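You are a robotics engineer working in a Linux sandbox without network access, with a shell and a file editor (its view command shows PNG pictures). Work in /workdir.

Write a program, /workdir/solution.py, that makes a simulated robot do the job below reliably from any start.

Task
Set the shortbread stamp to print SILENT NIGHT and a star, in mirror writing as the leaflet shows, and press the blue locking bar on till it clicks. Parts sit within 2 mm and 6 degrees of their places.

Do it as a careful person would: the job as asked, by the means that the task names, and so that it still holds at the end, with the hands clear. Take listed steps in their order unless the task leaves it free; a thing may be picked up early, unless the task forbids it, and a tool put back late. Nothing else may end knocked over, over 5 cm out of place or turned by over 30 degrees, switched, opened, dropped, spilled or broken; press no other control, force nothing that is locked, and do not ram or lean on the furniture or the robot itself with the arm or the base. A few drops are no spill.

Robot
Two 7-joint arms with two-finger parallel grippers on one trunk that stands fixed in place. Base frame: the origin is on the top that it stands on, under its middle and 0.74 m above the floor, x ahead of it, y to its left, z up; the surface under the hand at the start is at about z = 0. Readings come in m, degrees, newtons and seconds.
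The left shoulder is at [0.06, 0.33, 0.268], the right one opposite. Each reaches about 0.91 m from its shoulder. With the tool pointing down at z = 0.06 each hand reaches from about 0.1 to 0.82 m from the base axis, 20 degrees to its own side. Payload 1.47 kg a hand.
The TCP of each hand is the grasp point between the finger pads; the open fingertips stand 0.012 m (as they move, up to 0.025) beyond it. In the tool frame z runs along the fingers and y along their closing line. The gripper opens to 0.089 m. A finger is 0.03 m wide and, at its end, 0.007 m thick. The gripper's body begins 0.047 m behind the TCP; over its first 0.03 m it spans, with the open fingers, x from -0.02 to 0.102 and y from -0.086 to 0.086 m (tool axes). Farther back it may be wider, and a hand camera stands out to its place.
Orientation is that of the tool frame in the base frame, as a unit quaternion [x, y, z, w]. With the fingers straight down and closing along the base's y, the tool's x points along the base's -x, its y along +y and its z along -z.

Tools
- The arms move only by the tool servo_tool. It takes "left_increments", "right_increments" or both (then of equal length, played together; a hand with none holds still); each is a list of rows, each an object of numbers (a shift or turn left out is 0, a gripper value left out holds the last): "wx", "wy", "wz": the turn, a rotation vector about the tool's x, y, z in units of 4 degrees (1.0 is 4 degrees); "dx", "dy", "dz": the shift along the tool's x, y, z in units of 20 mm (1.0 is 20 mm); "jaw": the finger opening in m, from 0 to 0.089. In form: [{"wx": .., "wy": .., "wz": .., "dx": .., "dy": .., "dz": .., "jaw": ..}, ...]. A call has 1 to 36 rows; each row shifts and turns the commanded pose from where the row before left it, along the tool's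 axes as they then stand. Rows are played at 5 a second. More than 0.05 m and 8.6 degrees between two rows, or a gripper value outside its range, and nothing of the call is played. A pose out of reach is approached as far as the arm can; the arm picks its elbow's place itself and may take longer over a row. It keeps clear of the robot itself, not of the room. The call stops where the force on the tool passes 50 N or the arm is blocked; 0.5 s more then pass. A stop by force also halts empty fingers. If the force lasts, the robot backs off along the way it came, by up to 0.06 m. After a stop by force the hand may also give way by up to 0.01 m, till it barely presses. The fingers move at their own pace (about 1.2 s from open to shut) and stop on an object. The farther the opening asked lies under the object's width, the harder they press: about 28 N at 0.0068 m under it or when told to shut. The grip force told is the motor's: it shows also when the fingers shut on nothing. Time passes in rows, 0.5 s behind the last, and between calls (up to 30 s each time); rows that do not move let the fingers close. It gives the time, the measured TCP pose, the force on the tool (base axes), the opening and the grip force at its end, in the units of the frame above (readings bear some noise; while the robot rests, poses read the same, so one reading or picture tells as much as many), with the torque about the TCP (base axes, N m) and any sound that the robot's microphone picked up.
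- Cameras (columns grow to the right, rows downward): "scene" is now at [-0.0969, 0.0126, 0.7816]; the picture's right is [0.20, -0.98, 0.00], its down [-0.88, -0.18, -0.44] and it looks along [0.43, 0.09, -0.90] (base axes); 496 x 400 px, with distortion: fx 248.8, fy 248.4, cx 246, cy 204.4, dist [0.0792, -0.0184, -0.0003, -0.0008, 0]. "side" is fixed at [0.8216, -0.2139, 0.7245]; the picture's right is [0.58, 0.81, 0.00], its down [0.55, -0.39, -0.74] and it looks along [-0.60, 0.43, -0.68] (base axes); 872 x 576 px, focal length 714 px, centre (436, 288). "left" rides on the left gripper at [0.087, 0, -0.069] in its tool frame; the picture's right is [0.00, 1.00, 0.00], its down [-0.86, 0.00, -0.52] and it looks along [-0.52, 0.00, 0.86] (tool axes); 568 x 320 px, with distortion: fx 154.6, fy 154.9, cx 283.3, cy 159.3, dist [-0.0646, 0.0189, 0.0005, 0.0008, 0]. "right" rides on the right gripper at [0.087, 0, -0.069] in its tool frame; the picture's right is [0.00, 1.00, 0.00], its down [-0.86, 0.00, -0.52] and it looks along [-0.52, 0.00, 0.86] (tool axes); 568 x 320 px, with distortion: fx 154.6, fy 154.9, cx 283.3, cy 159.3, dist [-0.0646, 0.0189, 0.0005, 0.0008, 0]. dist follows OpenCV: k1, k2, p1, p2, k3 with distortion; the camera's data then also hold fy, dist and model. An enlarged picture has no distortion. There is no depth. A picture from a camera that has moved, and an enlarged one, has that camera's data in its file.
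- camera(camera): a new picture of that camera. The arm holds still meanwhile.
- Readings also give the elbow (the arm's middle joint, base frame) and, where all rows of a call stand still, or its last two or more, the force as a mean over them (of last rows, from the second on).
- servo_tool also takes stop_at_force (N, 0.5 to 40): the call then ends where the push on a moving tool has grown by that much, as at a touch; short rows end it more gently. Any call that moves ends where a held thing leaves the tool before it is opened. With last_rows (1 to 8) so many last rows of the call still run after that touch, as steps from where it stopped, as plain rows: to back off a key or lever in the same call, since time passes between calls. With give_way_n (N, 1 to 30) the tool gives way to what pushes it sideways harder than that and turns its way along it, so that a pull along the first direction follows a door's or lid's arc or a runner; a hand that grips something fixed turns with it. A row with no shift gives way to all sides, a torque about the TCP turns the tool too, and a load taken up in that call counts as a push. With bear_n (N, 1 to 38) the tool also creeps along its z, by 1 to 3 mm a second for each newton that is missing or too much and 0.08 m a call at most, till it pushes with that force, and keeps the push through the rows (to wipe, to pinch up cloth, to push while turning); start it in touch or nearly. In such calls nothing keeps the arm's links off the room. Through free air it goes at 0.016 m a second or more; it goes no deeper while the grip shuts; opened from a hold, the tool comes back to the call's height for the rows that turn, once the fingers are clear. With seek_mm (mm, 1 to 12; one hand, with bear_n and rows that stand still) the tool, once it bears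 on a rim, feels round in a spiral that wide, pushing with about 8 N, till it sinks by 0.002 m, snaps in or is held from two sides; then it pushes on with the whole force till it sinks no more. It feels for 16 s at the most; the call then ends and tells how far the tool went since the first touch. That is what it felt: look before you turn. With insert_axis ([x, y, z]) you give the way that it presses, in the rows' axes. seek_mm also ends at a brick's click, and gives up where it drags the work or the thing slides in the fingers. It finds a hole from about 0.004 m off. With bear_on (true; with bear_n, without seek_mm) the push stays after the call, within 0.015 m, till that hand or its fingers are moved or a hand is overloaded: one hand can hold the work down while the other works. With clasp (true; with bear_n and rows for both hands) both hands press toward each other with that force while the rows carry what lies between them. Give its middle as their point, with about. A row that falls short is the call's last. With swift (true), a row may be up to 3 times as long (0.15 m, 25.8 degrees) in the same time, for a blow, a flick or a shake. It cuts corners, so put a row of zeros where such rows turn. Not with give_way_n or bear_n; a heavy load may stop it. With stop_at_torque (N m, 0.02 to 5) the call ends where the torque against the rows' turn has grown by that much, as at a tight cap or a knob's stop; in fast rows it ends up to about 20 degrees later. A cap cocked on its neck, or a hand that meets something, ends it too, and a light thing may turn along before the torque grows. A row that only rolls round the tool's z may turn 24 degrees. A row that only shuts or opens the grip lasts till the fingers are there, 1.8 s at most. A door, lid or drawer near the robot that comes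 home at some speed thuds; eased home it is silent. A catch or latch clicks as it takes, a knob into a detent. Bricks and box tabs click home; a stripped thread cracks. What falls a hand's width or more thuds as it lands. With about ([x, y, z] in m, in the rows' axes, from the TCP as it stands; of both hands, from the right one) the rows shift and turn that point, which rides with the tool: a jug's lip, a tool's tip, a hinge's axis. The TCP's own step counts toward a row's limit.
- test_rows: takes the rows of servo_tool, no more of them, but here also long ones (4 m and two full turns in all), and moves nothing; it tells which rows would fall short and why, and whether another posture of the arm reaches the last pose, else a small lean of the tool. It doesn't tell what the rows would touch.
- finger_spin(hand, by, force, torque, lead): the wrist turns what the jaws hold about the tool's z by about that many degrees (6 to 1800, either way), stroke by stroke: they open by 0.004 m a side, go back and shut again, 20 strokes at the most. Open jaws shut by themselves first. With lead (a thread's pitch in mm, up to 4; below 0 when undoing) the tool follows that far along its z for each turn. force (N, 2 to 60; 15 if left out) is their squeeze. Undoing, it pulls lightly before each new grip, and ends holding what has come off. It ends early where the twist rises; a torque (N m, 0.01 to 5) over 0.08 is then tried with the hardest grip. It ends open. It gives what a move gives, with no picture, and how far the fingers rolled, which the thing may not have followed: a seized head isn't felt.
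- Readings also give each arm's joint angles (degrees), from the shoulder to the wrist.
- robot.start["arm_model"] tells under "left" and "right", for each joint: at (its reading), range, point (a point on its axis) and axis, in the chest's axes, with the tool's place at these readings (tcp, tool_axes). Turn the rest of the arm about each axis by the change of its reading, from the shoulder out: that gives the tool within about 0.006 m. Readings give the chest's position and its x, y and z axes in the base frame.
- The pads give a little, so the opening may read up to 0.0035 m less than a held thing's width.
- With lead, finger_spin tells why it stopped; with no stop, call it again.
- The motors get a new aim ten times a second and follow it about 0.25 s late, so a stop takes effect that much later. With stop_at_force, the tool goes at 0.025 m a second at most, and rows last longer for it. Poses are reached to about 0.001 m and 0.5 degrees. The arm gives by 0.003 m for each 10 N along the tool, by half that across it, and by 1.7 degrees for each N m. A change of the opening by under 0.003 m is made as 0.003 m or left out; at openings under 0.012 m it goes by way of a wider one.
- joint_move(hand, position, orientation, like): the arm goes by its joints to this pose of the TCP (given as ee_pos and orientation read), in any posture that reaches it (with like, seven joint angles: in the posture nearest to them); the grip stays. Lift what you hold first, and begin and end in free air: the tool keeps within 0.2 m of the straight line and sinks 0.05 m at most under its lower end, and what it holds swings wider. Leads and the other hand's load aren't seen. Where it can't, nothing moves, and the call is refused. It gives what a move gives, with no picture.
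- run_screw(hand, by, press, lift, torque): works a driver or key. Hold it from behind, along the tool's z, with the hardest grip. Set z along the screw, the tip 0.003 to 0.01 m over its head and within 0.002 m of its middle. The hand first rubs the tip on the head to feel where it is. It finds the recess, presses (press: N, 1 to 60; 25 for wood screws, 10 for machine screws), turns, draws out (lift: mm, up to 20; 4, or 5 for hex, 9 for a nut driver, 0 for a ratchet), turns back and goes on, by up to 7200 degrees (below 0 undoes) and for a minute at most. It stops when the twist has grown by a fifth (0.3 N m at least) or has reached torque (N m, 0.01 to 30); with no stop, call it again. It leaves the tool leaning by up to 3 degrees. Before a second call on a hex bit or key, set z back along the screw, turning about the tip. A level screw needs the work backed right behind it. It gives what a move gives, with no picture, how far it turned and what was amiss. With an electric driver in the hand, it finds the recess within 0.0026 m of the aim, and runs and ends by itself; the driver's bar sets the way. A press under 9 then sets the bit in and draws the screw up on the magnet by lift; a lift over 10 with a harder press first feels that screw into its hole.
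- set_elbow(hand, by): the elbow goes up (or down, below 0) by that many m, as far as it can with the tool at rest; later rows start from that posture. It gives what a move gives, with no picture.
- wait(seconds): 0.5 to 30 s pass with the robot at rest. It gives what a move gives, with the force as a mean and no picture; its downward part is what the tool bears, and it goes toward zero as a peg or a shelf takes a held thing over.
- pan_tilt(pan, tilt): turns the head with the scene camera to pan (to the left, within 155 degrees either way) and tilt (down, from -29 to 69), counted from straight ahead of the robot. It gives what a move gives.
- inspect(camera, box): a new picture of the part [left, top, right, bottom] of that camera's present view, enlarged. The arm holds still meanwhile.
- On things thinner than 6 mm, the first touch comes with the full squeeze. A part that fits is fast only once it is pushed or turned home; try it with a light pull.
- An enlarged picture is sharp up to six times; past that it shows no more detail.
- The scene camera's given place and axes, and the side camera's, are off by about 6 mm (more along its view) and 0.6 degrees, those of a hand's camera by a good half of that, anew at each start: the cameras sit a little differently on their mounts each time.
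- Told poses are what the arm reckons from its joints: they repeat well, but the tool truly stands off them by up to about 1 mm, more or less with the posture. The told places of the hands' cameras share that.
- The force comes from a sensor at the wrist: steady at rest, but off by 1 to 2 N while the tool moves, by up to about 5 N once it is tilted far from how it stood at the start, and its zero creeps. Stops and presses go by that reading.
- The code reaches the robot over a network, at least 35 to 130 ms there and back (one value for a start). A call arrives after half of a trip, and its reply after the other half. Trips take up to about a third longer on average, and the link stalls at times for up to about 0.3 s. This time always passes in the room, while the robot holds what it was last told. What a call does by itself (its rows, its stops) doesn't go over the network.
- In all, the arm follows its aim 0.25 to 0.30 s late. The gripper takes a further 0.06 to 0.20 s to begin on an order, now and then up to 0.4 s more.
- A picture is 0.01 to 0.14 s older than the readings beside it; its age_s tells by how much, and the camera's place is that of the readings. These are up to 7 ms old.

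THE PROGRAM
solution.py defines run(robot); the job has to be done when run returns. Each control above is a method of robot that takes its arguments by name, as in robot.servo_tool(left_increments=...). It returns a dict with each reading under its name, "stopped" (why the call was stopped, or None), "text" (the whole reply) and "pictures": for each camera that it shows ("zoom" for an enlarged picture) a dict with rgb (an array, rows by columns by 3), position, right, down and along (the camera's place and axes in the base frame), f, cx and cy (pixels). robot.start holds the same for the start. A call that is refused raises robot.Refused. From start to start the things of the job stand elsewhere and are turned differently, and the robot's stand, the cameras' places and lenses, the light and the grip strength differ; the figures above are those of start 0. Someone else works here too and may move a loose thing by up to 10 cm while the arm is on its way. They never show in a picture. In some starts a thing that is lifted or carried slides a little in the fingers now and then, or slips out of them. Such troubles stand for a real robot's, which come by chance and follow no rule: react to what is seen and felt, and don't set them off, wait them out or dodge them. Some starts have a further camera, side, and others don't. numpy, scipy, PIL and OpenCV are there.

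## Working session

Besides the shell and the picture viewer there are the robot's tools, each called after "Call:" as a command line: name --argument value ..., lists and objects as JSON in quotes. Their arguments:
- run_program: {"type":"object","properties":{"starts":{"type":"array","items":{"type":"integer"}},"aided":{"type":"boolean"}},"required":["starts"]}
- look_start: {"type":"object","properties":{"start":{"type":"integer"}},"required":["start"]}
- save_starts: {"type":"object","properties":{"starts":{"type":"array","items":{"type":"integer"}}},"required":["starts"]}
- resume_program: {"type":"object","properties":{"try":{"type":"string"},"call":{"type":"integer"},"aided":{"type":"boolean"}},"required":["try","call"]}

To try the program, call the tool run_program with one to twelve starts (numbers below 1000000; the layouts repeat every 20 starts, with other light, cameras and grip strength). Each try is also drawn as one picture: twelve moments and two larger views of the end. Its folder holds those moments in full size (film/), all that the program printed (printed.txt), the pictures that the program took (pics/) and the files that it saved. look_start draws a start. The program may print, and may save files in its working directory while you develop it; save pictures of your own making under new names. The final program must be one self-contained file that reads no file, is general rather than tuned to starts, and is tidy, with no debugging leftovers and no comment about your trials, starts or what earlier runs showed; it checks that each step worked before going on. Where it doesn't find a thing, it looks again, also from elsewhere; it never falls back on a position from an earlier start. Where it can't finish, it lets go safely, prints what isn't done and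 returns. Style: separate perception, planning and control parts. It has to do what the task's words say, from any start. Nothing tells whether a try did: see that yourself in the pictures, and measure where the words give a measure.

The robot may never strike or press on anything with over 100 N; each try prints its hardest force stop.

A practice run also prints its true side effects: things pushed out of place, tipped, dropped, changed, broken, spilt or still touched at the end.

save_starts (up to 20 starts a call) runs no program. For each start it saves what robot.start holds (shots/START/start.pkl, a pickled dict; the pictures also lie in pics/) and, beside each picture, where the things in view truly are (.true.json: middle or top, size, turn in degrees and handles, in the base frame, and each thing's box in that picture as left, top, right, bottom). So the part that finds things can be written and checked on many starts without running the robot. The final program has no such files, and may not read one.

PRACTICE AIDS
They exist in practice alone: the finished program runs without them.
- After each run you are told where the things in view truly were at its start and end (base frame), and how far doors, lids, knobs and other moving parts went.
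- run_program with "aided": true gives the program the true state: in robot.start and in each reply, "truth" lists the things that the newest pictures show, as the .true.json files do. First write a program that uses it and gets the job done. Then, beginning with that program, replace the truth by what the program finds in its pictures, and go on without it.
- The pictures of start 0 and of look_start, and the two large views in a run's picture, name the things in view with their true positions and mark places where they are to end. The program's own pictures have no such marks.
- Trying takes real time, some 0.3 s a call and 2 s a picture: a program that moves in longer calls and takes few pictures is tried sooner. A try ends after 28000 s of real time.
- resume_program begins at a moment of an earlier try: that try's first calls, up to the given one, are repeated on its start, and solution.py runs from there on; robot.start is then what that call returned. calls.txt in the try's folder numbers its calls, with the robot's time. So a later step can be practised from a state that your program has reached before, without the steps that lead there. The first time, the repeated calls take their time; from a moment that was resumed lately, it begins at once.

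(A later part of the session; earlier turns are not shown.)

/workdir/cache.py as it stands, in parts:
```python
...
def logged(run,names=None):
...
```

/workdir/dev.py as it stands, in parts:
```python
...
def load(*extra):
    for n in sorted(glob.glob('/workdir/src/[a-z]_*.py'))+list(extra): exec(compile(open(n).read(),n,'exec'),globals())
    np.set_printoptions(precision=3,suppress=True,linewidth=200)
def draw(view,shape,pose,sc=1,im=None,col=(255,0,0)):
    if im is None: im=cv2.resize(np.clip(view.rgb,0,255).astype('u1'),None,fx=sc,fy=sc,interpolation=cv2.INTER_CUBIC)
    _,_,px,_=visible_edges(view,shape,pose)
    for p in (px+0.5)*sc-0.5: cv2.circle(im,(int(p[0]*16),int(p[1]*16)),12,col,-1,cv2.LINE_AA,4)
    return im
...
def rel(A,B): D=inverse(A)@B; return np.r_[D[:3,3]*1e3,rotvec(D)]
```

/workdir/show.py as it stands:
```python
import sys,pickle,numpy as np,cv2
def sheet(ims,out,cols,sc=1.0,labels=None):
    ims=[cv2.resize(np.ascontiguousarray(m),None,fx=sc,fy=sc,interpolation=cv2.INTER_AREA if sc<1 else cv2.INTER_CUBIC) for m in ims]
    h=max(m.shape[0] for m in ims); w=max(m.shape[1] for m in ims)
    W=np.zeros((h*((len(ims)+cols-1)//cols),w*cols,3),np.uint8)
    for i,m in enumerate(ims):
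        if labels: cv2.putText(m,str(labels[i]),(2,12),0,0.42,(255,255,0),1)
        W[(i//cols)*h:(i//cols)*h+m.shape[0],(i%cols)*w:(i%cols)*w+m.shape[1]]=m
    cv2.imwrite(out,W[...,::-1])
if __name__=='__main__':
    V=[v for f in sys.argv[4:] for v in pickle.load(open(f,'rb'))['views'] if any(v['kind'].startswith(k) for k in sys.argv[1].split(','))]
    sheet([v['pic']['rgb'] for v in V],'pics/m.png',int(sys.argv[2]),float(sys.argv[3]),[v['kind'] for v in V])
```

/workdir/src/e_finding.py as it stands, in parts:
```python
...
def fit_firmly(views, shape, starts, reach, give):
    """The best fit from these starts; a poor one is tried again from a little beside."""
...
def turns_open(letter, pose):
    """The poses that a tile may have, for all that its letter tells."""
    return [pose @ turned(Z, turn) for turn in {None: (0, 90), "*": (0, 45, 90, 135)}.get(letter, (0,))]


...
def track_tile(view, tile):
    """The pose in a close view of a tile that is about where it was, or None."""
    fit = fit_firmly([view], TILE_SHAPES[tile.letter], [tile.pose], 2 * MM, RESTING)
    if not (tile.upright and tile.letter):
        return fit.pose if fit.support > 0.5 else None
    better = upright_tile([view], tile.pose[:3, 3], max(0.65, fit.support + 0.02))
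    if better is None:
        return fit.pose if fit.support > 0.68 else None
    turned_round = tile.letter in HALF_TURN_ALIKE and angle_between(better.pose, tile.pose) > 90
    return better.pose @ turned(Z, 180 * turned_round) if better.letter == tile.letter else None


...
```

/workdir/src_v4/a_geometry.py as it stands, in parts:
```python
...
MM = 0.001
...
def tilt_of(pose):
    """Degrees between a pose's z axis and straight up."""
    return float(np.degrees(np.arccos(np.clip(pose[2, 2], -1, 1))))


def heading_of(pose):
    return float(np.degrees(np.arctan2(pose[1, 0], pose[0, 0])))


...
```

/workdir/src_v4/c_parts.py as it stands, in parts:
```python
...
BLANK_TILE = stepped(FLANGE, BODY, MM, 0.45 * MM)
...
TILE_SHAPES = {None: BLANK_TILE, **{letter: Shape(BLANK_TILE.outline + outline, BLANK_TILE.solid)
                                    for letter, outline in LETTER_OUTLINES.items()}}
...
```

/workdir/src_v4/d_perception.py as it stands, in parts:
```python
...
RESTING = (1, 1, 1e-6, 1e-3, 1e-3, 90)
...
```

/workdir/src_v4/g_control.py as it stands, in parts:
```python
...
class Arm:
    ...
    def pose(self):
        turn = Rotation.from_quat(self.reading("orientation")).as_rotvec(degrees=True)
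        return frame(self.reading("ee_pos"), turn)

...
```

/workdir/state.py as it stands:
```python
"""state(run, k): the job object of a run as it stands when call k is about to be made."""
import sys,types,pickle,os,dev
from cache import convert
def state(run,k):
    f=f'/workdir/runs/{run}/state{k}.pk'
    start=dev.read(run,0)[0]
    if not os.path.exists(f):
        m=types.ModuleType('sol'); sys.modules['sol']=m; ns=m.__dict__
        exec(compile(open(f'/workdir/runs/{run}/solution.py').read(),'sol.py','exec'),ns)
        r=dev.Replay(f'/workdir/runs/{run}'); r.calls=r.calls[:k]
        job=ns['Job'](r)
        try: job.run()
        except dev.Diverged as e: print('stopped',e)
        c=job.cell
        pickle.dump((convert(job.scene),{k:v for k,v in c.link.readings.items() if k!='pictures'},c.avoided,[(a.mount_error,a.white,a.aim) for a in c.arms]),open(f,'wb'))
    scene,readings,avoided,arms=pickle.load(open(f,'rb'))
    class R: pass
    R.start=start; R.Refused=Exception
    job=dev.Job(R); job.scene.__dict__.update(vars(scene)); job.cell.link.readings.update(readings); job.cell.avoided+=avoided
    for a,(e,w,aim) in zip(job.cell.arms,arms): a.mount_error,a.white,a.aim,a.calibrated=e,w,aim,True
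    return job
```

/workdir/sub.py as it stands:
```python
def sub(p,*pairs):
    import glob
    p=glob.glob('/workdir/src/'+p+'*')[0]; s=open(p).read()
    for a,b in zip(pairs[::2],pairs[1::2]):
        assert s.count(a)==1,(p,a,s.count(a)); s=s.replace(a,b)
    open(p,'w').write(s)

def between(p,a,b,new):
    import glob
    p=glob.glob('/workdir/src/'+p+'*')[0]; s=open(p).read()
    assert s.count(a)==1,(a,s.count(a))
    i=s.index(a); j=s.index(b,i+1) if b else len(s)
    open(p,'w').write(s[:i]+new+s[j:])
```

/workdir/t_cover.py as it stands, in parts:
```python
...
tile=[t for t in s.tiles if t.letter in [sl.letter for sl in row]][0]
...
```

Call:
run_program --starts '[212,213,214,215,216,217,218,219,225,226,227,220]'

```text
start 212: the program ran to its end; ended at 483 s after 325 calls; force stops 0; side effects: none; picture: runs/025_start212/film.png
truly, at the start (base frame, m): stamp plate middle [0.254, 0.008, 0.024], turned -90.0 degrees; letter s tile middle [0.411, -0.248, 0.021], turned 118.0 degrees; letter i tile middle [0.261, 0.141, 0.021], turned 168.0 degrees; letter l tile middle [0.161, 0.239, 0.021], turned 64.0 degrees; letter e tile middle [0.352, 0.116, 0.021], turned 7.0 degrees; letter n tile middle [0.223, -0.223, 0.021], turned -169.0 degrees; letter t tile middle [0.407, 0.151, 0.021], turned 125.0 degrees; letter n tile middle [0.16, -0.285, 0.021], turned 107.0 degrees; letter i tile middle [0.302, 0.257, 0.021], turned 101.0 degrees; letter g tile middle [0.415, -0.183, 0.021], turned -103.0 degrees; letter h tile middle [0.257, 0.184, 0.021], turned -121.0 degrees; letter t tile middle [0.298, 0.329, 0.021], turned -2.0 degrees; star tile middle [0.254, -0.177, 0.021], turned 104.0 degrees; locking bar middle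 [0.389, 0.008, 0.025], turned -90.0 degrees; letter j tile middle [0.323, -0.132, 0.021], turned -175.0 degrees; letter o tile middle [0.261, -0.132, 0.021], turned -172.0 degrees
truly, at the end (base frame, m): stamp plate middle [0.254, 0.009, 0.024], turned -90.0 degrees; letter s tile middle [0.291, -0.061, 0.031], turned -89.0 degrees; letter i tile middle [0.219, -0.033, 0.031], turned 90.0 degrees; letter l tile middle [0.291, -0.005, 0.031], turned -90.0 degrees; letter e tile middle [0.29, 0.023, 0.031], turned -90.0 degrees; letter n tile middle [0.291, 0.051, 0.031], turned -90.0 degrees; letter t tile middle [0.219, 0.051, 0.031], turned -90.0 degrees; letter n tile middle [0.219, -0.061, 0.031], turned 91.0 degrees; letter i tile middle [0.29, -0.033, 0.031], turned 90.0 degrees; letter g tile middle [0.218, -0.005, 0.031], turned -90.0 degrees; letter h tile middle [0.218, 0.023, 0.031], turned -90.0 degrees; letter t tile middle [0.29, 0.079, 0.031], turned -90.0 degrees; star tile middle [0.218, 0.078, 0.031], turned 90.0 degrees; locking bar middle [0.254, 0.009, 0.033], turned -90.0 degrees; letter y tile middle [0.261, -0.248, 0.021], turned -10.0 degrees
Trouble: a tile is not where it was.
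The stamp is set and its bar has clicked home.
wall 891 cpu 45

start 213: the program ran to its end; ended at 699 s after 443 calls; force stops 0; side effects: none; picture: runs/025_start213/film.png
truly, at the start (base frame, m): stamp plate middle [0.263, 0.142, 0.024], turned -91.0 degrees; letter s tile middle [0.302, -0.182, 0.021], turned 120.0 degrees; letter i tile middle [0.246, 0.331, 0.021], turned -70.0 degrees; letter l tile middle [0.2, 0.361, 0.021], turned 29.0 degrees; letter e tile middle [0.395, 0.33, 0.021], turned -10.0 degrees; letter n tile middle [0.19, -0.135, 0.021], turned 87.0 degrees; letter t tile middle [0.289, 0.264, 0.021], turned -3.0 degrees; letter n tile middle [0.407, -0.183, 0.021], turned 92.0 degrees; letter i tile middle [0.378, 0.371, 0.021], turned 180.0 degrees; letter g tile middle [0.424, -0.036, 0.021], turned 121.0 degrees; letter h tile middle [0.298, 0.439, 0.021], turned -64.0 degrees; letter t tile middle [0.343, 0.451, 0.021], turned 170.0 degrees; star tile middle [0.138, -0.012, 0.01], turned -147.0 degrees; locking bar middle [0.419, 0.124, 0.025], turned 99.0 degrees; shortbread stamp leaflet middle [0.576, 0.195, 0.133], turned -92.0 degrees; letter j tile middle [0.33, -0.013, 0.021], turned -177.0 degrees
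truly, at the end (base frame, m): stamp plate middle [0.263, 0.142, 0.024], turned -91.0 degrees; letter s tile middle [0.297, 0.071, 0.031], turned 89.0 degrees; letter i tile middle [0.226, 0.101, 0.031], turned -91.0 degrees; letter l tile middle [0.299, 0.127, 0.031], turned -91.0 degrees; letter e tile middle [0.299, 0.155, 0.031], turned -91.0 degrees; letter n tile middle [0.225, 0.072, 0.031], turned 89.0 degrees; letter t tile middle [0.301, 0.211, 0.031], turned -91.0 degrees; letter n tile middle [0.3, 0.183, 0.031], turned 89.0 degrees; letter i tile middle [0.298, 0.099, 0.031], turned 89.0 degrees; letter g tile middle [0.226, 0.128, 0.031], turned -91.0 degrees; letter h tile middle [0.227, 0.156, 0.031], turned -92.0 degrees; letter t tile middle [0.227, 0.184, 0.031], turned -91.0 degrees; star tile middle [0.228, 0.212, 0.031], turned -91.0 degrees; locking bar middle [0.263, 0.142, 0.033], turned 89.0 degrees
Trouble: the left arm did not get through: stopped (left hand): the held thing left the tool; the commanded pose is now the measured one.
Trouble: a tile is not where it was.
The stamp is set and its bar has clicked home.
wall 1212 cpu 115

start 214: the program ran to its end; ended at 586 s after 392 calls; force stops 0; side effects: none; picture: runs/025_start214/film.png
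truly, at the start (base frame, m): stamp plate middle [0.22, 0.118, 0.024], turned -93.0 degrees; letter s tile middle [0.156, -0.051, 0.017], turned -135.0 degrees; letter i tile middle [0.221, 0.265, 0.021], turned 12.0 degrees; letter l tile middle [0.177, 0.29, 0.021], turned -33.0 degrees; letter e tile middle [0.315, 0.102, 0.021], turned -137.0 degrees; letter n tile middle [0.258, -0.291, 0.021], turned 51.0 degrees; letter t tile middle [0.408, 0.238, 0.021], turned -151.0 degrees; letter n tile middle [0.167, -0.222, 0.021], turned 171.0 degrees; letter i tile middle [0.393, 0.303, 0.021], turned 116.0 degrees; letter g tile middle [0.344, 0.031, 0.021], turned -141.0 degrees; letter h tile middle [0.306, 0.365, 0.021], turned -142.0 degrees; letter t tile middle [0.314, 0.294, 0.021], turned 43.0 degrees; star tile middle [0.235, -0.145, 0.021], turned -174.0 degrees; locking bar middle [0.4, 0.05, 0.025], turned -90.0 degrees; shortbread stamp leaflet middle [0.581, -0.004, 0.133], turned -89.0 degrees; letter j tile middle [0.334, -0.09, 0.021], turned -175.0 degrees
truly, at the end (base frame, m): stamp plate middle [0.22, 0.118, 0.024], turned -93.0 degrees; letter s tile middle [0.253, 0.046, 0.031], turned -93.0 degrees; letter i tile middle [0.182, 0.078, 0.031], turned 87.0 degrees; letter l tile middle [0.256, 0.103, 0.031], turned -93.0 degrees; letter e tile middle [0.257, 0.13, 0.031], turned -93.0 degrees; letter n tile middle [0.181, 0.05, 0.031], turned -93.0 degrees; letter t tile middle [0.26, 0.186, 0.031], turned -93.0 degrees; letter n tile middle [0.259, 0.158, 0.031], turned -93.0 degrees; letter i tile middle [0.254, 0.074, 0.031], turned 87.0 degrees; letter g tile middle [0.184, 0.106, 0.031], turned -93.0 degrees; letter h tile middle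 [0.185, 0.134, 0.031], turned 87.0 degrees; letter t tile middle [0.186, 0.162, 0.031], turned -93.0 degrees; star tile middle [0.188, 0.19, 0.031], turned -93.0 degrees; locking bar middle [0.22, 0.118, 0.033], turned -93.0 degrees; letter y tile middle [0.272, -0.206, 0.021], turned -10.0 degrees
Trouble: a tile is not where it was.
The stamp is set and its bar has clicked home.
wall 1052 cpu 65

start 215: the program ran to its end; ended at 675 s after 422 calls; force stops 0; side effects: none; picture: runs/025_start215/film.png
truly, at the start (base frame, m): stamp plate middle [0.222, 0.05, 0.024], turned 150.0 degrees; letter s tile middle [0.282, -0.281, 0.021], turned 25.0 degrees; letter i tile middle [0.25, 0.426, 0.01], turned 75.0 degrees; letter l tile middle [0.198, 0.209, 0.021], turned -135.0 degrees; letter e tile middle [0.33, 0.222, 0.021], turned 94.0 degrees; letter n tile middle [0.183, -0.288, 0.021], turned -163.0 degrees; letter t tile middle [0.418, 0.174, 0.021], turned -16.0 degrees; letter n tile middle [0.326, -0.261, 0.021], turned -167.0 degrees; letter i tile middle [0.419, 0.288, 0.021], turned -144.0 degrees; letter g tile middle [0.389, -0.116, 0.021], turned 138.0 degrees; letter h tile middle [0.31, 0.344, 0.021], turned -172.0 degrees; letter t tile middle [0.309, 0.273, 0.021], turned 86.0 degrees; star tile middle [0.257, -0.146, 0.021], turned 176.0 degrees; locking bar middle [0.4, 0.05, 0.025], turned -90.0 degrees; letter j tile middle [0.334, -0.09, 0.021], turned -175.0 degrees; letter y tile middle [0.272, -0.206, 0.021], turned -10.0 degrees
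truly, at the end (base frame, m): stamp plate middle [0.22, 0.052, 0.024], turned 150.0 degrees; letter s tile middle [0.141, 0.056, 0.031], turned -30.0 degrees; letter i tile middle [0.201, 0.104, 0.031], turned 150.0 degrees; letter l tile middle [0.19, 0.028, 0.031], turned 150.0 degrees; letter e tile middle [0.214, 0.013, 0.031], turned 150.0 degrees; letter n tile middle [0.178, 0.118, 0.031], turned -30.0 degrees; letter t tile middle [0.275, 0.062, 0.031], turned 150.0 degrees; letter n tile middle [0.238, 0.0, 0.031], turned -30.0 degrees; letter i tile middle [0.166, 0.042, 0.031], turned 150.0 degrees; letter g tile middle [0.226, 0.09, 0.031], turned 150.0 degrees; letter h tile middle [0.25, 0.076, 0.031], turned 150.0 degrees; letter t tile middle [0.262, -0.014, 0.031], turned 150.0 degrees; star tile middle [0.299, 0.048, 0.031], turned 150.0 degrees; locking bar middle [0.22, 0.052, 0.033], turned -30.0 degrees; letter y tile middle [0.272, -0.206, 0.021], turned -10.0 degrees
Trouble: a tile is not where it was.
Trouble: the right arm did not get through: stopped (right hand): the held thing left the tool; the commanded pose is now the measured one.
Trouble: a tile is not where it was put down.
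The stamp is set and its bar has clicked home.
wall 1232 cpu 120

start 216: the program ran to its end; ended at 543 s after 374 calls; force stops 0; side effects: none; picture: runs/025_start216/film.png
truly, at the start (base frame, m): stamp plate middle [0.221, -0.061, 0.024], turned 176.0 degrees; letter s tile middle [0.202, -0.368, 0.021], turned 37.0 degrees; letter i tile middle [0.292, 0.295, 0.021], turned 79.0 degrees; letter l tile middle [0.243, 0.236, 0.021], turned 109.0 degrees; letter e tile middle [0.436, 0.079, 0.021], turned -67.0 degrees; letter n tile middle [0.279, -0.379, 0.021], turned -31.0 degrees; letter t tile middle [0.421, 0.132, 0.021], turned -48.0 degrees; letter n tile middle [0.173, -0.273, 0.021], turned 107.0 degrees; letter i tile middle [0.322, 0.225, 0.021], turned 45.0 degrees; letter g tile middle [0.414, -0.169, 0.021], turned -81.0 degrees; letter h tile middle [0.233, 0.319, 0.015], turned -93.0 degrees; letter t tile middle [0.132, 0.127, 0.01], turned -14.0 degrees; star tile middle [0.278, -0.233, 0.021], turned -70.0 degrees; locking bar middle [0.4, -0.042, 0.025], turned -89.0 degrees; shortbread stamp leaflet middle [0.579, -0.004, 0.133], turned -91.0 degrees; letter j tile middle [0.335, -0.182, 0.021], turned -175.0 degrees
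truly, at the end (base frame, m): stamp plate middle [0.222, -0.06, 0.024], turned 176.0 degrees; letter s tile middle [0.149, -0.092, 0.031], turned 176.0 degrees; letter i tile middle [0.182, -0.022, 0.031], turned -4.0 degrees; letter l tile middle [0.206, -0.095, 0.031], turned 177.0 degrees; letter e tile middle [0.234, -0.097, 0.031], turned 176.0 degrees; letter n tile middle [0.154, -0.019, 0.031], turned -4.0 degrees; letter t tile middle [0.29, -0.1, 0.031], turned 176.0 degrees; letter n tile middle [0.261, -0.099, 0.031], turned 176.0 degrees; letter i tile middle [0.177, -0.093, 0.031], turned -3.0 degrees; letter g tile middle [0.21, -0.023, 0.031], turned 176.0 degrees; letter h tile middle [0.238, -0.025, 0.031], turned 176.0 degrees; letter t tile middle [0.266, -0.026, 0.031], turned 176.0 degrees; star tile middle [0.293, -0.029, 0.031], turned -4.0 degrees; locking bar middle [0.222, -0.06, 0.033], turned -4.0 degrees; letter y tile middle [0.274, -0.299, 0.021], turned -10.0 degrees; letter o tile middle [0.273, -0.183, 0.021], turned -172.0 degrees
The stamp is set and its bar has clicked home.
wall 970 cpu 53

start 217: the program ran to its end; ended at 543 s after 349 calls; force stops 0; side effects: none; picture: runs/025_start217/film.png
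truly, at the start (base frame, m): stamp plate middle [0.252, 0.002, 0.024], turned 3.0 degrees; letter s tile middle [0.227, -0.159, 0.021], turned 24.0 degrees; letter i tile middle [0.415, 0.255, 0.021], turned 93.0 degrees; letter l tile middle [0.278, 0.132, 0.021], turned -115.0 degrees; letter e tile middle [0.471, 0.146, 0.011], turned -94.0 degrees; letter n tile middle [0.349, -0.326, 0.021], turned -175.0 degrees; letter t tile middle [0.407, 0.162, 0.021], turned -163.0 degrees; letter n tile middle [0.29, -0.345, 0.021], turned 68.0 degrees; letter i tile middle [0.364, 0.271, 0.021], turned 81.0 degrees; letter g tile middle [0.436, -0.155, 0.021], turned -135.0 degrees; letter h tile middle [0.251, 0.311, 0.021], turned -133.0 degrees; letter t tile middle [0.234, 0.153, 0.021], turned 98.0 degrees; star tile middle [0.203, -0.291, 0.021], turned 87.0 degrees; locking bar middle [0.4, 0.0, 0.025], turned -90.0 degrees; shortbread stamp leaflet middle [0.578, 0.026, 0.133], turned -91.0 degrees; green work board middle [0.305, 0.0, 0.009], turned -90.0 degrees
truly, at the end (base frame, m): stamp plate middle [0.252, 0.002, 0.024], turned 4.0 degrees; letter s tile middle [0.32, 0.043, 0.031], turned 4.0 degrees; letter i tile middle [0.292, 0.04, 0.031], turned 3.0 degrees; letter l tile middle [0.263, 0.039, 0.031], turned 4.0 degrees; letter e tile middle [0.235, 0.037, 0.031], turned 4.0 degrees; letter n tile middle [0.208, 0.035, 0.031], turned -176.0 degrees; letter t tile middle [0.18, 0.034, 0.031], turned 4.0 degrees; letter n tile middle [0.324, -0.029, 0.031], turned -176.0 degrees; letter i tile middle [0.296, -0.031, 0.031], turned 4.0 degrees; letter g tile middle [0.269, -0.033, 0.031], turned 4.0 degrees; letter h tile middle [0.24, -0.034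, 0.031], turned -176.0 degrees; letter t tile middle [0.213, -0.036, 0.031], turned 4.0 degrees; star tile middle [0.184, -0.038, 0.031], turned -177.0 degrees; locking bar middle [0.252, 0.002, 0.033], turned 4.0 degrees; letter y tile middle [0.272, -0.256, 0.021], turned -10.0 degrees
Trouble: a tile is not where it was.
The stamp is set and its bar has clicked home.
wall 974 cpu 50

start 218: the program ran to its end; ended at 463 s after 302 calls; force stops 0; side effects: none; picture: runs/025_start218/film.png
truly, at the start (base frame, m): stamp plate middle [0.224, -0.057, 0.024], turned 151.0 degrees; letter s tile middle [0.388, -0.312, 0.021], turned 175.0 degrees; letter i tile middle [0.393, 0.18, 0.021], turned -126.0 degrees; letter l tile middle [0.316, 0.223, 0.021], turned -8.0 degrees; letter e tile middle [0.31, 0.137, 0.021], turned -78.0 degrees; letter n tile middle [0.262, -0.252, 0.021], turned -129.0 degrees; letter t tile middle [0.422, 0.12, 0.021], turned -62.0 degrees; letter n tile middle [0.331, -0.34, 0.021], turned 9.0 degrees; letter i tile middle [0.326, 0.181, 0.021], turned -69.0 degrees; letter g tile middle [0.433, -0.216, 0.021], turned 64.0 degrees; letter h tile middle [0.208, 0.1, 0.021], turned 131.0 degrees; letter t tile middle [0.183, 0.212, 0.021], turned -169.0 degrees; star tile middle [0.205, -0.361, 0.021], turned -27.0 degrees; locking bar middle [0.4, -0.05, 0.025], turned -90.0 degrees; shortbread stamp leaflet middle [0.567, 0.02, 0.133], turned -90.0 degrees; letter y tile middle [0.272, -0.306, 0.021], turned -10.0 degrees
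truly, at the end (base frame, m): stamp plate middle [0.227, -0.059, 0.024], turned 152.0 degrees; letter s tile middle [0.148, -0.057, 0.031], turned 152.0 degrees; letter i tile middle [0.207, -0.007, 0.031], turned 152.0 degrees; letter l tile middle [0.198, -0.084, 0.031], turned 151.0 degrees; letter e tile middle [0.223, -0.098, 0.031], turned 152.0 degrees; letter n tile middle [0.183, 0.006, 0.031], turned 152.0 degrees; letter t tile middle [0.272, -0.124, 0.031], turned 152.0 degrees; letter n tile middle [0.247, -0.111, 0.031], turned -28.0 degrees; letter i tile middle [0.173, -0.071, 0.031], turned -28.0 degrees; letter g tile middle [0.232, -0.021, 0.031], turned 152.0 degrees; letter h tile middle [0.257, -0.034, 0.031], turned 152.0 degrees; letter t tile middle [0.281, -0.047, 0.031], turned 152.0 degrees; star tile middle [0.305, -0.061, 0.031], turned -28.0 degrees; locking bar middle [0.227, -0.059, 0.033], turned -28.0 degrees; letter y tile middle [0.272, -0.306, 0.021], turned -10.0 degrees; letter o tile middle [0.272, -0.19, 0.021], turned -172.0 degrees
The stamp is set and its bar has clicked home.
wall 836 cpu 35

start 219: the program ran to its end; ended at 534 s after 348 calls; force stops 0; side effects: none; picture: runs/025_start219/film.png
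truly, at the start (base frame, m): stamp plate middle [0.265, 0.05, 0.024], turned -91.0 degrees; letter s tile middle [0.215, -0.193, 0.021], turned 126.0 degrees; letter i tile middle [0.133, -0.067, 0.01], turned -177.0 degrees; letter l tile middle [0.252, 0.381, 0.021], turned -116.0 degrees; letter e tile middle [0.353, 0.246, 0.021], turned -157.0 degrees; letter n tile middle [0.37, -0.216, 0.021], turned 97.0 degrees; letter t tile middle [0.344, -0.138, 0.021], turned 120.0 degrees; letter n tile middle [0.418, -0.224, 0.021], turned -142.0 degrees; letter i tile middle [0.298, 0.285, 0.021], turned -176.0 degrees; letter g tile middle [0.414, -0.092, 0.021], turned -129.0 degrees; letter h tile middle [0.31, 0.365, 0.021], turned 72.0 degrees; letter t tile middle [0.224, 0.28, 0.021], turned -107.0 degrees; star tile middle [0.188, -0.241, 0.021], turned -45.0 degrees; locking bar middle [0.4, 0.048, 0.025], turned -91.0 degrees; shortbread stamp leaflet middle [0.584, 0.051, 0.133], turned -89.0 degrees; letter j tile middle [0.331, -0.091, 0.021], turned -177.0 degrees
truly, at the end (base frame, m): stamp plate middle [0.265, 0.05, 0.024], turned -91.0 degrees; letter s tile middle [0.3, -0.021, 0.031], turned 88.0 degrees; letter i tile middle [0.228, 0.009, 0.031], turned -91.0 degrees; letter l tile middle [0.301, 0.035, 0.031], turned -91.0 degrees; letter e tile middle [0.301, 0.063, 0.031], turned -91.0 degrees; letter n tile middle [0.227, -0.019, 0.031], turned 89.0 degrees; letter t tile middle [0.302, 0.119, 0.031], turned -92.0 degrees; letter n tile middle [0.302, 0.091, 0.031], turned -91.0 degrees; letter i tile middle [0.3, 0.007, 0.031], turned 89.0 degrees; letter g tile middle [0.229, 0.037, 0.031], turned -91.0 degrees; letter h tile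 middle [0.229, 0.065, 0.031], turned 89.0 degrees; letter t tile middle [0.23, 0.093, 0.031], turned -91.0 degrees; star tile middle [0.231, 0.12, 0.031], turned 89.0 degrees; locking bar middle [0.265, 0.05, 0.033], turned -91.0 degrees; letter y tile middle [0.267, -0.206, 0.021], turned -11.0 degrees
The stamp is set and its bar has clicked home.
wall 926 cpu 46

start 225: the program ran to its end; ended at 577 s after 378 calls; force stops 0; side effects: none; picture: runs/025_start225/film.png
truly, at the start (base frame, m): stamp plate middle [0.266, 0.006, 0.024], turned -90.0 degrees; letter s tile middle [0.343, -0.285, 0.021], turned 105.0 degrees; letter i tile middle [0.34, 0.271, 0.021], turned -26.0 degrees; letter l tile middle [0.15, 0.183, 0.015], turned 65.0 degrees; letter e tile middle [0.411, 0.17, 0.021], turned -47.0 degrees; letter n tile middle [0.337, -0.227, 0.021], turned 54.0 degrees; letter t tile middle [0.417, 0.107, 0.021], turned 50.0 degrees; letter n tile middle [0.372, -0.339, 0.021], turned 87.0 degrees; letter i tile middle [0.276, 0.31, 0.021], turned 111.0 degrees; letter g tile middle [0.348, -0.176, 0.021], turned -67.0 degrees; letter h tile middle [0.156, 0.223, 0.017], turned 45.0 degrees; letter t tile middle [0.384, 0.247, 0.021], turned -161.0 degrees; star tile middle [0.198, -0.298, 0.021], turned 37.0 degrees; locking bar middle [0.413, -0.063, 0.023], turned -81.0 degrees; shortbread stamp leaflet middle [0.579, -0.024, 0.133], turned -91.0 degrees; green work board middle [0.306, 0.006, 0.009], turned -90.0 degrees
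truly, at the end (base frame, m): stamp plate middle [0.267, 0.004, 0.024], turned -90.0 degrees; letter s tile middle [0.303, -0.066, 0.031], turned 90.0 degrees; letter i tile middle [0.302, -0.038, 0.031], turned -91.0 degrees; letter l tile middle [0.303, -0.01, 0.031], turned -90.0 degrees; letter e tile middle [0.302, 0.018, 0.031], turned -90.0 degrees; letter n tile middle [0.303, 0.046, 0.031], turned 90.0 degrees; letter t tile middle [0.23, 0.046, 0.031], turned -89.0 degrees; letter n tile middle [0.231, -0.066, 0.031], turned 90.0 degrees; letter i tile middle [0.231, -0.038, 0.031], turned 90.0 degrees; letter g tile middle [0.231, -0.01, 0.031], turned -90.0 degrees; letter h tile middle [0.23, 0.018, 0.031], turned -90.0 degrees; letter t tile middle [0.303, 0.074, 0.031], turned -90.0 degrees; star tile middle [0.23, 0.074, 0.031], turned 90.0 degrees; locking bar middle [0.267, 0.004, 0.033], turned -90.0 degrees; letter y tile middle [0.273, -0.25, 0.021], turned -10.0 degrees
Trouble: the fingers did not get hold of the part.
The stamp is set and its bar has clicked home.
wall 1021 cpu 58

start 226: the program ran to its end; ended at 706 s after 453 calls; force stops 0; side effects: none; picture: runs/025_start226/film.png
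truly, at the start (base frame, m): stamp plate middle [0.248, -0.044, 0.024], turned -92.0 degrees; letter s tile middle [0.309, -0.344, 0.021], turned 112.0 degrees; letter i tile middle [0.236, 0.269, 0.021], turned 85.0 degrees; letter l tile middle [0.145, 0.215, 0.015], turned -2.0 degrees; letter e tile middle [0.387, 0.167, 0.021], turned 1.0 degrees; letter n tile middle [0.312, -0.426, 0.01], turned -123.0 degrees; letter t tile middle [0.33, 0.119, 0.021], turned 88.0 degrees; letter n tile middle [0.188, -0.371, 0.021], turned -138.0 degrees; letter i tile middle [0.234, 0.139, 0.021], turned 37.0 degrees; letter g tile middle [0.293, -0.254, 0.021], turned -60.0 degrees; letter h tile middle [0.32, 0.221, 0.021], turned -26.0 degrees; letter t tile middle [0.159, 0.12, 0.021], turned 75.0 degrees; star tile middle [0.194, -0.324, 0.021], turned -17.0 degrees; locking bar middle [0.383, -0.049, 0.025], turned -92.0 degrees; letter j tile middle [0.313, -0.186, 0.021], turned -177.0 degrees; letter y tile middle [0.247, -0.3, 0.021], turned -12.0 degrees
truly, at the end (base frame, m): stamp plate middle [0.248, -0.045, 0.024], turned -92.0 degrees; letter s tile middle [0.282, -0.116, 0.031], turned -92.0 degrees; letter i tile middle [0.211, -0.085, 0.031], turned 88.0 degrees; letter l tile middle [0.284, -0.06, 0.031], turned -92.0 degrees; letter e tile middle [0.285, -0.032, 0.031], turned -91.0 degrees; letter n tile middle [0.21, -0.113, 0.031], turned 88.0 degrees; letter t tile middle [0.214, -0.001, 0.031], turned -92.0 degrees; letter n tile middle [0.286, -0.004, 0.031], turned -91.0 degrees; letter i tile middle [0.283, -0.088, 0.031], turned 88.0 degrees; letter g tile middle [0.212, -0.057, 0.031], turned -92.0 degrees; letter h tile middle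 [0.213, -0.03, 0.031], turned -92.0 degrees; letter t tile middle [0.287, 0.024, 0.031], turned -92.0 degrees; star tile middle [0.214, 0.026, 0.031], turned 89.0 degrees; locking bar middle [0.248, -0.045, 0.033], turned -92.0 degrees; letter y tile middle [0.247, -0.3, 0.021], turned -12.0 degrees; letter j tile middle [0.313, -0.186, 0.021], turned -177.0 degrees
Trouble: a tile is not where it was.
Trouble: a tile is not where it was.
Trouble: the fingers did not get hold of the part.
The stamp is set and its bar has clicked home.
wall 1252 cpu 118

start 227: the program ran to its end; ended at 747 s after 508 calls; force stops 0; side effects: none; picture: runs/025_start227/film.png
truly, at the start (base frame, m): stamp plate middle [0.249, -0.052, 0.024], turned -90.0 degrees; letter s tile middle [0.43, -0.304, 0.021], turned 46.0 degrees; letter i tile middle [0.385, 0.202, 0.021], turned 12.0 degrees; letter l tile middle [0.169, 0.203, 0.021], turned 44.0 degrees; letter e tile middle [0.438, 0.049, 0.021], turned 64.0 degrees; letter n tile middle [0.177, -0.245, 0.021], turned 35.0 degrees; letter t tile middle [0.363, 0.016, 0.021], turned -113.0 degrees; letter n tile middle [0.272, -0.359, 0.021], turned -84.0 degrees; letter i tile middle [0.234, 0.143, 0.021], turned 48.0 degrees; letter g tile middle [0.284, -0.252, 0.021], turned 142.0 degrees; letter h tile middle [0.138, 0.129, 0.011], turned -80.0 degrees; letter t tile middle [0.242, 0.087, 0.021], turned 114.0 degrees; star tile middle [0.135, -0.156, 0.011], turned 63.0 degrees; locking bar middle [0.409, -0.116, 0.023], turned -81.0 degrees; shortbread stamp leaflet middle [0.57, -0.05, 0.133], turned -90.0 degrees; letter j tile middle [0.335, -0.194, 0.021], turned -175.0 degrees
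truly, at the end (base frame, m): stamp plate middle [0.25, -0.051, 0.024], turned -90.0 degrees; letter s tile middle [0.286, -0.122, 0.031], turned 90.0 degrees; letter i tile middle [0.286, -0.093, 0.031], turned -90.0 degrees; letter l tile middle [0.286, -0.065, 0.031], turned -90.0 degrees; letter e tile middle [0.286, -0.037, 0.031], turned -90.0 degrees; letter n tile middle [0.286, -0.009, 0.031], turned 90.0 degrees; letter t tile middle [0.285, 0.019, 0.031], turned -90.0 degrees; letter n tile middle [0.214, -0.121, 0.031], turned -90.0 degrees; letter i tile middle [0.214, -0.093, 0.031], turned -90.0 degrees; letter g tile middle [0.214, -0.065, 0.031], turned -90.0 degrees; letter h tile middle [0.214, -0.037, 0.031], turned -90.0 degrees; letter t tile middle [0.214, -0.009, 0.031], turned -90.0 degrees; star tile middle [0.213, 0.018, 0.031], turned 90.0 degrees; locking bar middle [0.25, -0.051, 0.033], turned -90.0 degrees; letter y tile middle [0.273, -0.31, 0.021], turned -10.0 degrees; letter o tile middle [0.273, -0.194, 0.021], turned -172.0 degrees
Trouble: the right arm did not get through: stopped (right hand): the held thing left the tool; the commanded pose is now the measured one.
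Trouble: the right arm did not get through: stopped in row 3 (right hand): the held thing left the tool; the commanded pose is now the measured one.
Trouble: a tile is not where it was.
Trouble: the left arm did not get through: stopped (left hand): the held thing left the tool; the commanded pose is now the measured one.
Trouble: the right arm did not get through: stopped (right hand): the held thing left the tool; the commanded pose is now the measured one.
The stamp is set and its bar has clicked home.
wall 1304 cpu 111

start 220: the program ran to its end; ended at 681 s after 419 calls; force stops 0; side effects: none; picture: runs/025_start220/film.png
truly, at the start (base frame, m): stamp plate middle [0.232, 0.161, 0.024], turned 29.0 degrees; letter s tile middle [0.155, -0.12, 0.017], turned 133.0 degrees; letter i tile middle [0.404, 0.394, 0.021], turned -97.0 degrees; letter l tile middle [0.288, 0.468, 0.021], turned -179.0 degrees; letter e tile middle [0.358, 0.314, 0.021], turned -42.0 degrees; letter n tile middle [0.226, -0.024, 0.021], turned 26.0 degrees; letter t tile middle [0.406, 0.268, 0.021], turned -159.0 degrees; letter n tile middle [0.304, -0.223, 0.01], turned 99.0 degrees; letter i tile middle [0.17, 0.422, 0.021], turned 64.0 degrees; letter g tile middle [0.415, -0.06, 0.021], turned 81.0 degrees; letter h tile middle [0.271, 0.324, 0.021], turned -120.0 degrees; letter t tile middle [0.352, 0.425, 0.021], turned -86.0 degrees; star tile middle [0.203, -0.168, 0.021], turned -25.0 degrees; locking bar middle [0.4, 0.15, 0.025], turned -90.0 degrees; shortbread stamp leaflet middle [0.564, 0.128, 0.133], turned -91.0 degrees; letter j tile middle [0.334, 0.01, 0.021], turned -175.0 degrees
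truly, at the end (base frame, m): stamp plate middle [0.232, 0.161, 0.024], turned 29.0 degrees; letter s tile middle [0.276, 0.226, 0.031], turned -151.0 degrees; letter i tile middle [0.252, 0.213, 0.031], turned -151.0 degrees; letter l tile middle [0.227, 0.199, 0.031], turned 29.0 degrees; letter e tile middle [0.202, 0.185, 0.031], turned 29.0 degrees; letter n tile middle [0.178, 0.172, 0.031], turned 29.0 degrees; letter t tile middle [0.154, 0.158, 0.031], turned 29.0 degrees; letter n tile middle [0.311, 0.163, 0.031], turned 29.0 degrees; letter i tile middle [0.287, 0.15, 0.031], turned 29.0 degrees; letter g tile middle [0.262, 0.136, 0.031], turned 29.0 degrees; letter h tile middle [0.237, 0.122, 0.031], turned -150.0 degrees; letter t tile middle [0.213, 0.108, 0.031], turned 29.0 degrees; star tile middle [0.189, 0.096, 0.031], turned 29.0 degrees; locking bar middle [0.232, 0.161, 0.033], turned -151.0 degrees
Trouble: a tile is not where it was.
The stamp is set and its bar has clicked home.
wall 1135 cpu 63
```

```bash
cd /workdir; (Q=direct_move,track_held,feel_in,feel_toward timeout 560 python3 trace.py 025_start226 > /tmp/t226.txt 2>&1 &); Q=direct_move,track_held,feel_in timeout 280 python3 trace.py 025_start225 > /tmp/t225.txt 2>&1;  Q=direct_move,track_held,feel_in,feel_toward timeout 290 python3 trace.py 025_start215 > /tmp/t215.txt 2>&1; for r in 225 226 215; do echo == $r; grep -B3 -A6 ">>> Trouble" /tmp/t$r.txt | cut -c1-170; done
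```

```text
== 225
 44   82s study_tile [160. 220.  22.] -> None (161 223 7.6 | h45 t28)
 48   88s study_tile [154. 180.  22.] -> L (154 179 6.1 | h65 t30)
 53   98s track_tile N (336 -226 10.0 | h54 t0) [ 0.4 -0.5  0.1]
 58  105s >>> Trouble: the fingers did not get hold of the part.
 79  124s find_bar (411 -61 14.4 | h97 t2)
 79  124s find_tiles *EGIIJNOSTTY doubtful [(370, -334), (159, 219), (154, 178)] clutter 2
 83  136s study_tile [160. 220.  22.] -> None (161 223 7.9 | h-134 t29)
 87  142s study_tile [154. 179.  22.] -> L (154 180 6.1 | h65 t30)
 92  152s track_tile N (407 -243 10.0 | h66 t0) [ 0.  -1.5  0. ]
103  167s feel_toward r short 6.1 stopped in row 5 (righ
== 226
103  158s track_tile T (158 119 10.0 | h75 t0) [-0.1  0.3 -0.1]
117  177s turning_move None (152 214 7.7 | h-91 t38) pick (141 214 36 | y-1 r2 p37) w18 down (281 171 44 | y30 r0 p55) tile (283 172 14.1 | h-60 t20)
120  187s track_tile None (152 214 7.7 | h-91 t38) None
120  187s >>> Trouble: a tile is not where it was.
140  206s find_bar (383 -48 15.8 | h88 t4)
140  206s find_tiles *GHIJNOTY doubtful [(149, 212), (316, -411)] clutter 4
144  220s study_tile [ 317. -411.   22.] -> None
146  228s study_tile [ 317. -411.   22.] -> None (317 -416 12.3 | h-124 t101)
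151  241s study_tile [150. 212.  22.] -> None (152 214 7.6 | h-91 t38)
151  241s turning_move None (152 214 7.6 | h-91 t38) pick (149 213 45 | y-1 r1 p37) w18 down (256 210 51 | y60 r0 p55) tile (252 203 14.1 | h-30 t20)
153  249s track_tile None (152 214 7.6 | h-91 t38) None
153  249s >>> Trouble: a tile is not where it was.
172  266s find_bar (382 -48 22.1 | h88 t2)
172  266s find_tiles *GHIJNOTY doubtful [(149, 212), (315, -418)] clutter 4
176  279s study_tile [ 315. -418.   22.] -> None (317 -416 11.8 | h-123 t99)
181  289s study_tile [150. 212.  22.] -> None (152 214 6.8 | h-3 t37)
181  289s turning_move None (152 214 6.8 | h-3 t37) pick (146 214 45 | y-2 r1 p23) w19 down (257 212 49 | y60 r0 p50) tile (251 202 11.9 | h60 t10)
183  296s track_tile None (152 214 6.8 | h-3 t37) [-1.   0.4 -0.2]
--
278  429s track_tile T (329 119 10.0 | h88 t0) [ 1.  -0.1  0.6]
292  450s turning_move None (317 -416 11.8 | h-123 t99) pick (304 -438 33 | y59 r-0 p-9) w19 down (348 -336 47 | y60 r0 p60) tile (343 -346 15.5 | h60 t30)
295  454s track_tile None (317 -416 11.8 | h-123 t99) [ 0.   0.2 -0. ]
300  461s >>> Trouble: the fingers did not get hold of the part.
321  480s find_bar (382 -48 19.1 | h88 t1)
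321  480s find_tiles *IJOY doubtful [(367, -454)] clutter 4
327  500s study_tile [ 367. -454.   22.] -> None
329  510s study_tile [ 367. -454.   22.] -> None (368 -459 12.2 | h-123 t101)
329  510s turning_move None (368 -459 12.2 | h-123 t101) pick (354 -481 33 | y58 r-0 p-11) w19 down (348 -336 47 | y60 r0 p60) tile (343 -346 15.5 | h60 t30)
331  519s track_tile None (368 -459 12.2 | h-123 t101) [ 0.2 -0.3  0.1]
== 215
 78  127s track_tile I (419 288 10.0 | h36 t0) [ 0.5  0.1 -0.4]
 96  157s track_plate s0.93 n283 [ 2.  -0.4 -0.4]
 99  162s track_tile N (325 -260 10.0 | h12 t0) None
 99  162s >>> Trouble: a tile is not where it was.
121  185s find_bar (400 50 16.9 | h90 t1)
121  185s find_tiles *GHJLNNOSTY doubtful [(249, 411)] clutter 3
125  197s study_tile [250. 411.  22.] -> None
127  202s study_tile [250. 411.  22.] -> None (248 416 11.8 | h71 t99)
130  210s track_tile N (412 -227 10.0 | h18 t0) [ 1.  -0.  -0.6]
146  232s swing_to r REFUSED from (238 -1 85 | y-30 r-0 p1) to (198 209 85 | y-135 r-0 p-0)
--
201  307s track_tile * (256 -145 10.0 | h-5 t0) [0.8 0.  0.5]
218  331s track_tile G (388 -116 10.0 | h137 t0) [-0.7 -0.6 -0.2]
235  358s track_tile T (418 174 10.0 | h-16 t0) [-0.1 -0.3 -0. ]
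241  366s >>> Trouble: the right arm did not get through: stopped (right hand): the held thing left the tool; the commanded pose is now the measured one.
263  387s find_bar (400 50 17.0 | h90 t1)
263  387s find_tiles JNOTY doubtful [(249, 419), (126, 36)] clutter 3
267  400s study_tile [250. 419.  22.] -> None (247 417 11.9 | h72 t100)
271  409s study_tile [127.  36.  22.] -> None
275  421s study_tile [127.  36.  22.] -> None
277  431s track_tile T (404 167 10.0 | h-35 t0) [ 0.9 -0.  -0. ]
--
293  459s track_tile None (247 417 11.9 | h72 t100) [0.  0.1 0. ]
308  481s study_tile [330. 340.  24.] -> None
310  487s study_tile [330. 340.  24.] -> None
310  487s >>> Trouble: a tile is not where it was put down.
330  511s find_bar (400 50 17.1 | h90 t1)
330  511s find_tiles IJNOY doubtful [(112, 52)] clutter 4
334  526s study_tile [113.  52.  22.] -> None
336  533s study_tile [113.  52.  22.] -> None
340  545s track_tile I (332 317 10.0 | h86 t0) [0.6 0.3 0.6]
355  565s turning_move N (182 -287 10.0 | h16 t0) pick (185 -296 46 | y-74 r-0 p45) w18 down (312 -264 49 | y-60 r0 p35) tile (311 -262 12.1 | h30 t10)
```

```bash
cd /workdir; cat > t_226.py <<'E'
import dev; dev.load(); from dev import *
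import cache
L=cache.logged('025_start226',('track_tile','study_tile'))
ims=[];labs=[]
for n,k,a,o in L:
    if n=='track_tile' and k in (120,153,183):
        v,t=a; f=fit_firmly([v],TILE_SHAPES[t.letter],[t.pose],2*MM,RESTING)
        g=fit_firmly([v],TILE_SHAPES[t.letter],turns_open(t.letter,t.pose),2*MM,RESTING)
        print(k,f.support,f.samples,rel(t.pose,f.pose),'| open',g.support,rel(t.pose,g.pose))
        ims+=[draw(v,BLANK_TILE,t.pose,1),draw(v,BLANK_TILE,f.pose,1)]; labs+=[f'{k} prior',f'{k} fit']
    if n=='study_tile' and o is not None and o.pose[1,3]>0.2 and k<200:
        print('study',k,len(a[0]),o.letter,heading_of(o.pose),tilt_of(o.pose))
        for v in a[0][:2]: ims.append(draw(v,BLANK_TILE,o.pose,1)); labs.append(f'study {k}')
sheet(ims,'pics/m.png',4,0.7,labs)
E
timeout 570 python3 t_226.py
```

```text
study 44 2 None -90.72340830667014 38.08097042882796
120 0.4051180233540229 188 [-1.45  -0.24   0.135  0.022 -0.475 -0.607] | open 0.6762230261744097 [-0.689 -1.382  1.057 -0.737 -0.809 88.736]
study 151 2 None -90.78012566482433 37.8086062672794
153 0.37902868497514597 189 [-1.409  0.107 -0.124  0.015 -0.384 -0.495] | open 0.7091228464045506 [-0.566 -1.241  0.946 -0.746 -0.805 88.72 ]
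study 181 2 None -3.133305325851045 36.826104451960006
183 0.8386280319472217 190 [-1.023  0.438  0.754 -0.152 -0.006 -0.203] | open 0.8386280319472217 [-1.023  0.438  0.754 -0.152 -0.006 -0.203]
```

View /workdir/pics/m.png

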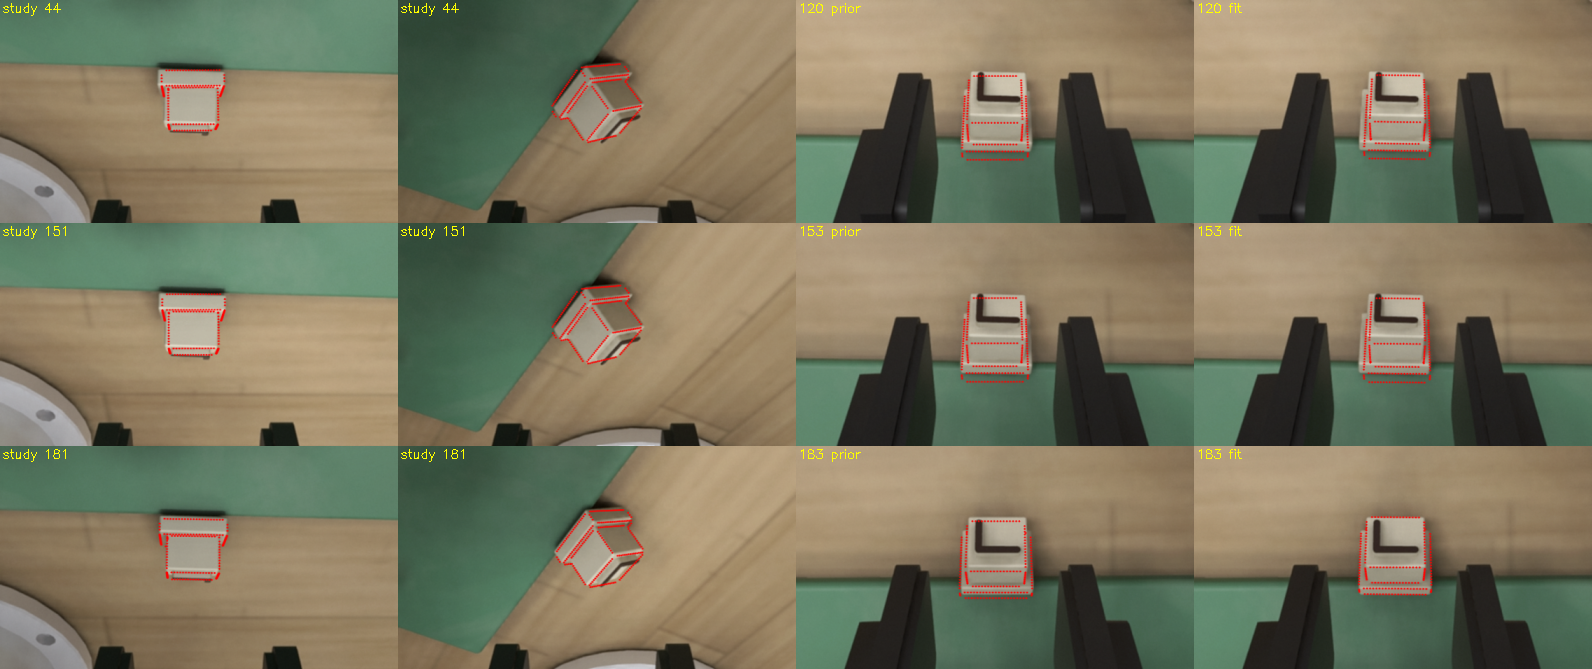

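```bash
cd /workdir; python3 - <<'E'
from sub import *
sub('e_','''    fit = fit_firmly([view], TILE_SHAPES[tile.letter], [tile.pose], 2 * MM, RESTING)
    if not (tile.upright and tile.letter):
        return''','''    fit = fit_firmly([view], TILE_SHAPES[tile.letter], [tile.pose], 2 * MM, RESTING)
    if not (tile.upright and tile.letter):
        if fit.support < 0.6:
            fit = fit_firmly([view], TILE_SHAPES[tile.letter], turns_open(tile.letter, tile.pose), 2 * MM, RESTING)
        return''')
E
ls runs/*/state*.pk; (timeout 560 python3 t_cover.py 025_start212 250 150 1 > /tmp/c1.txt 2>&1 &); timeout 560 python3 t_cover.py 025_start217 150 150 2 > /tmp/c2.txt 2>&1; sleep 5; cat /tmp/c1.txt /tmp/c2.txt
```

```text
runs/017_start13/state65.pk
runs/022_start104/state230.pk
runs/022_start110/state220.pk
runs/022_start110/state237.pk
stopped end
Traceback (most recent call last):
  File "/workdir/t_cover.py", line 7, in <module>
    tile=[t for t in s.tiles if t.letter in [sl.letter for sl in row]][0]
         ~~~~~~~~~~~~~~~~~~~~~~~~~~~~~~~~~~~~~~~~~~~~~~~~~~~~~~~~~~~~~^^^
IndexError: list index out of range
```

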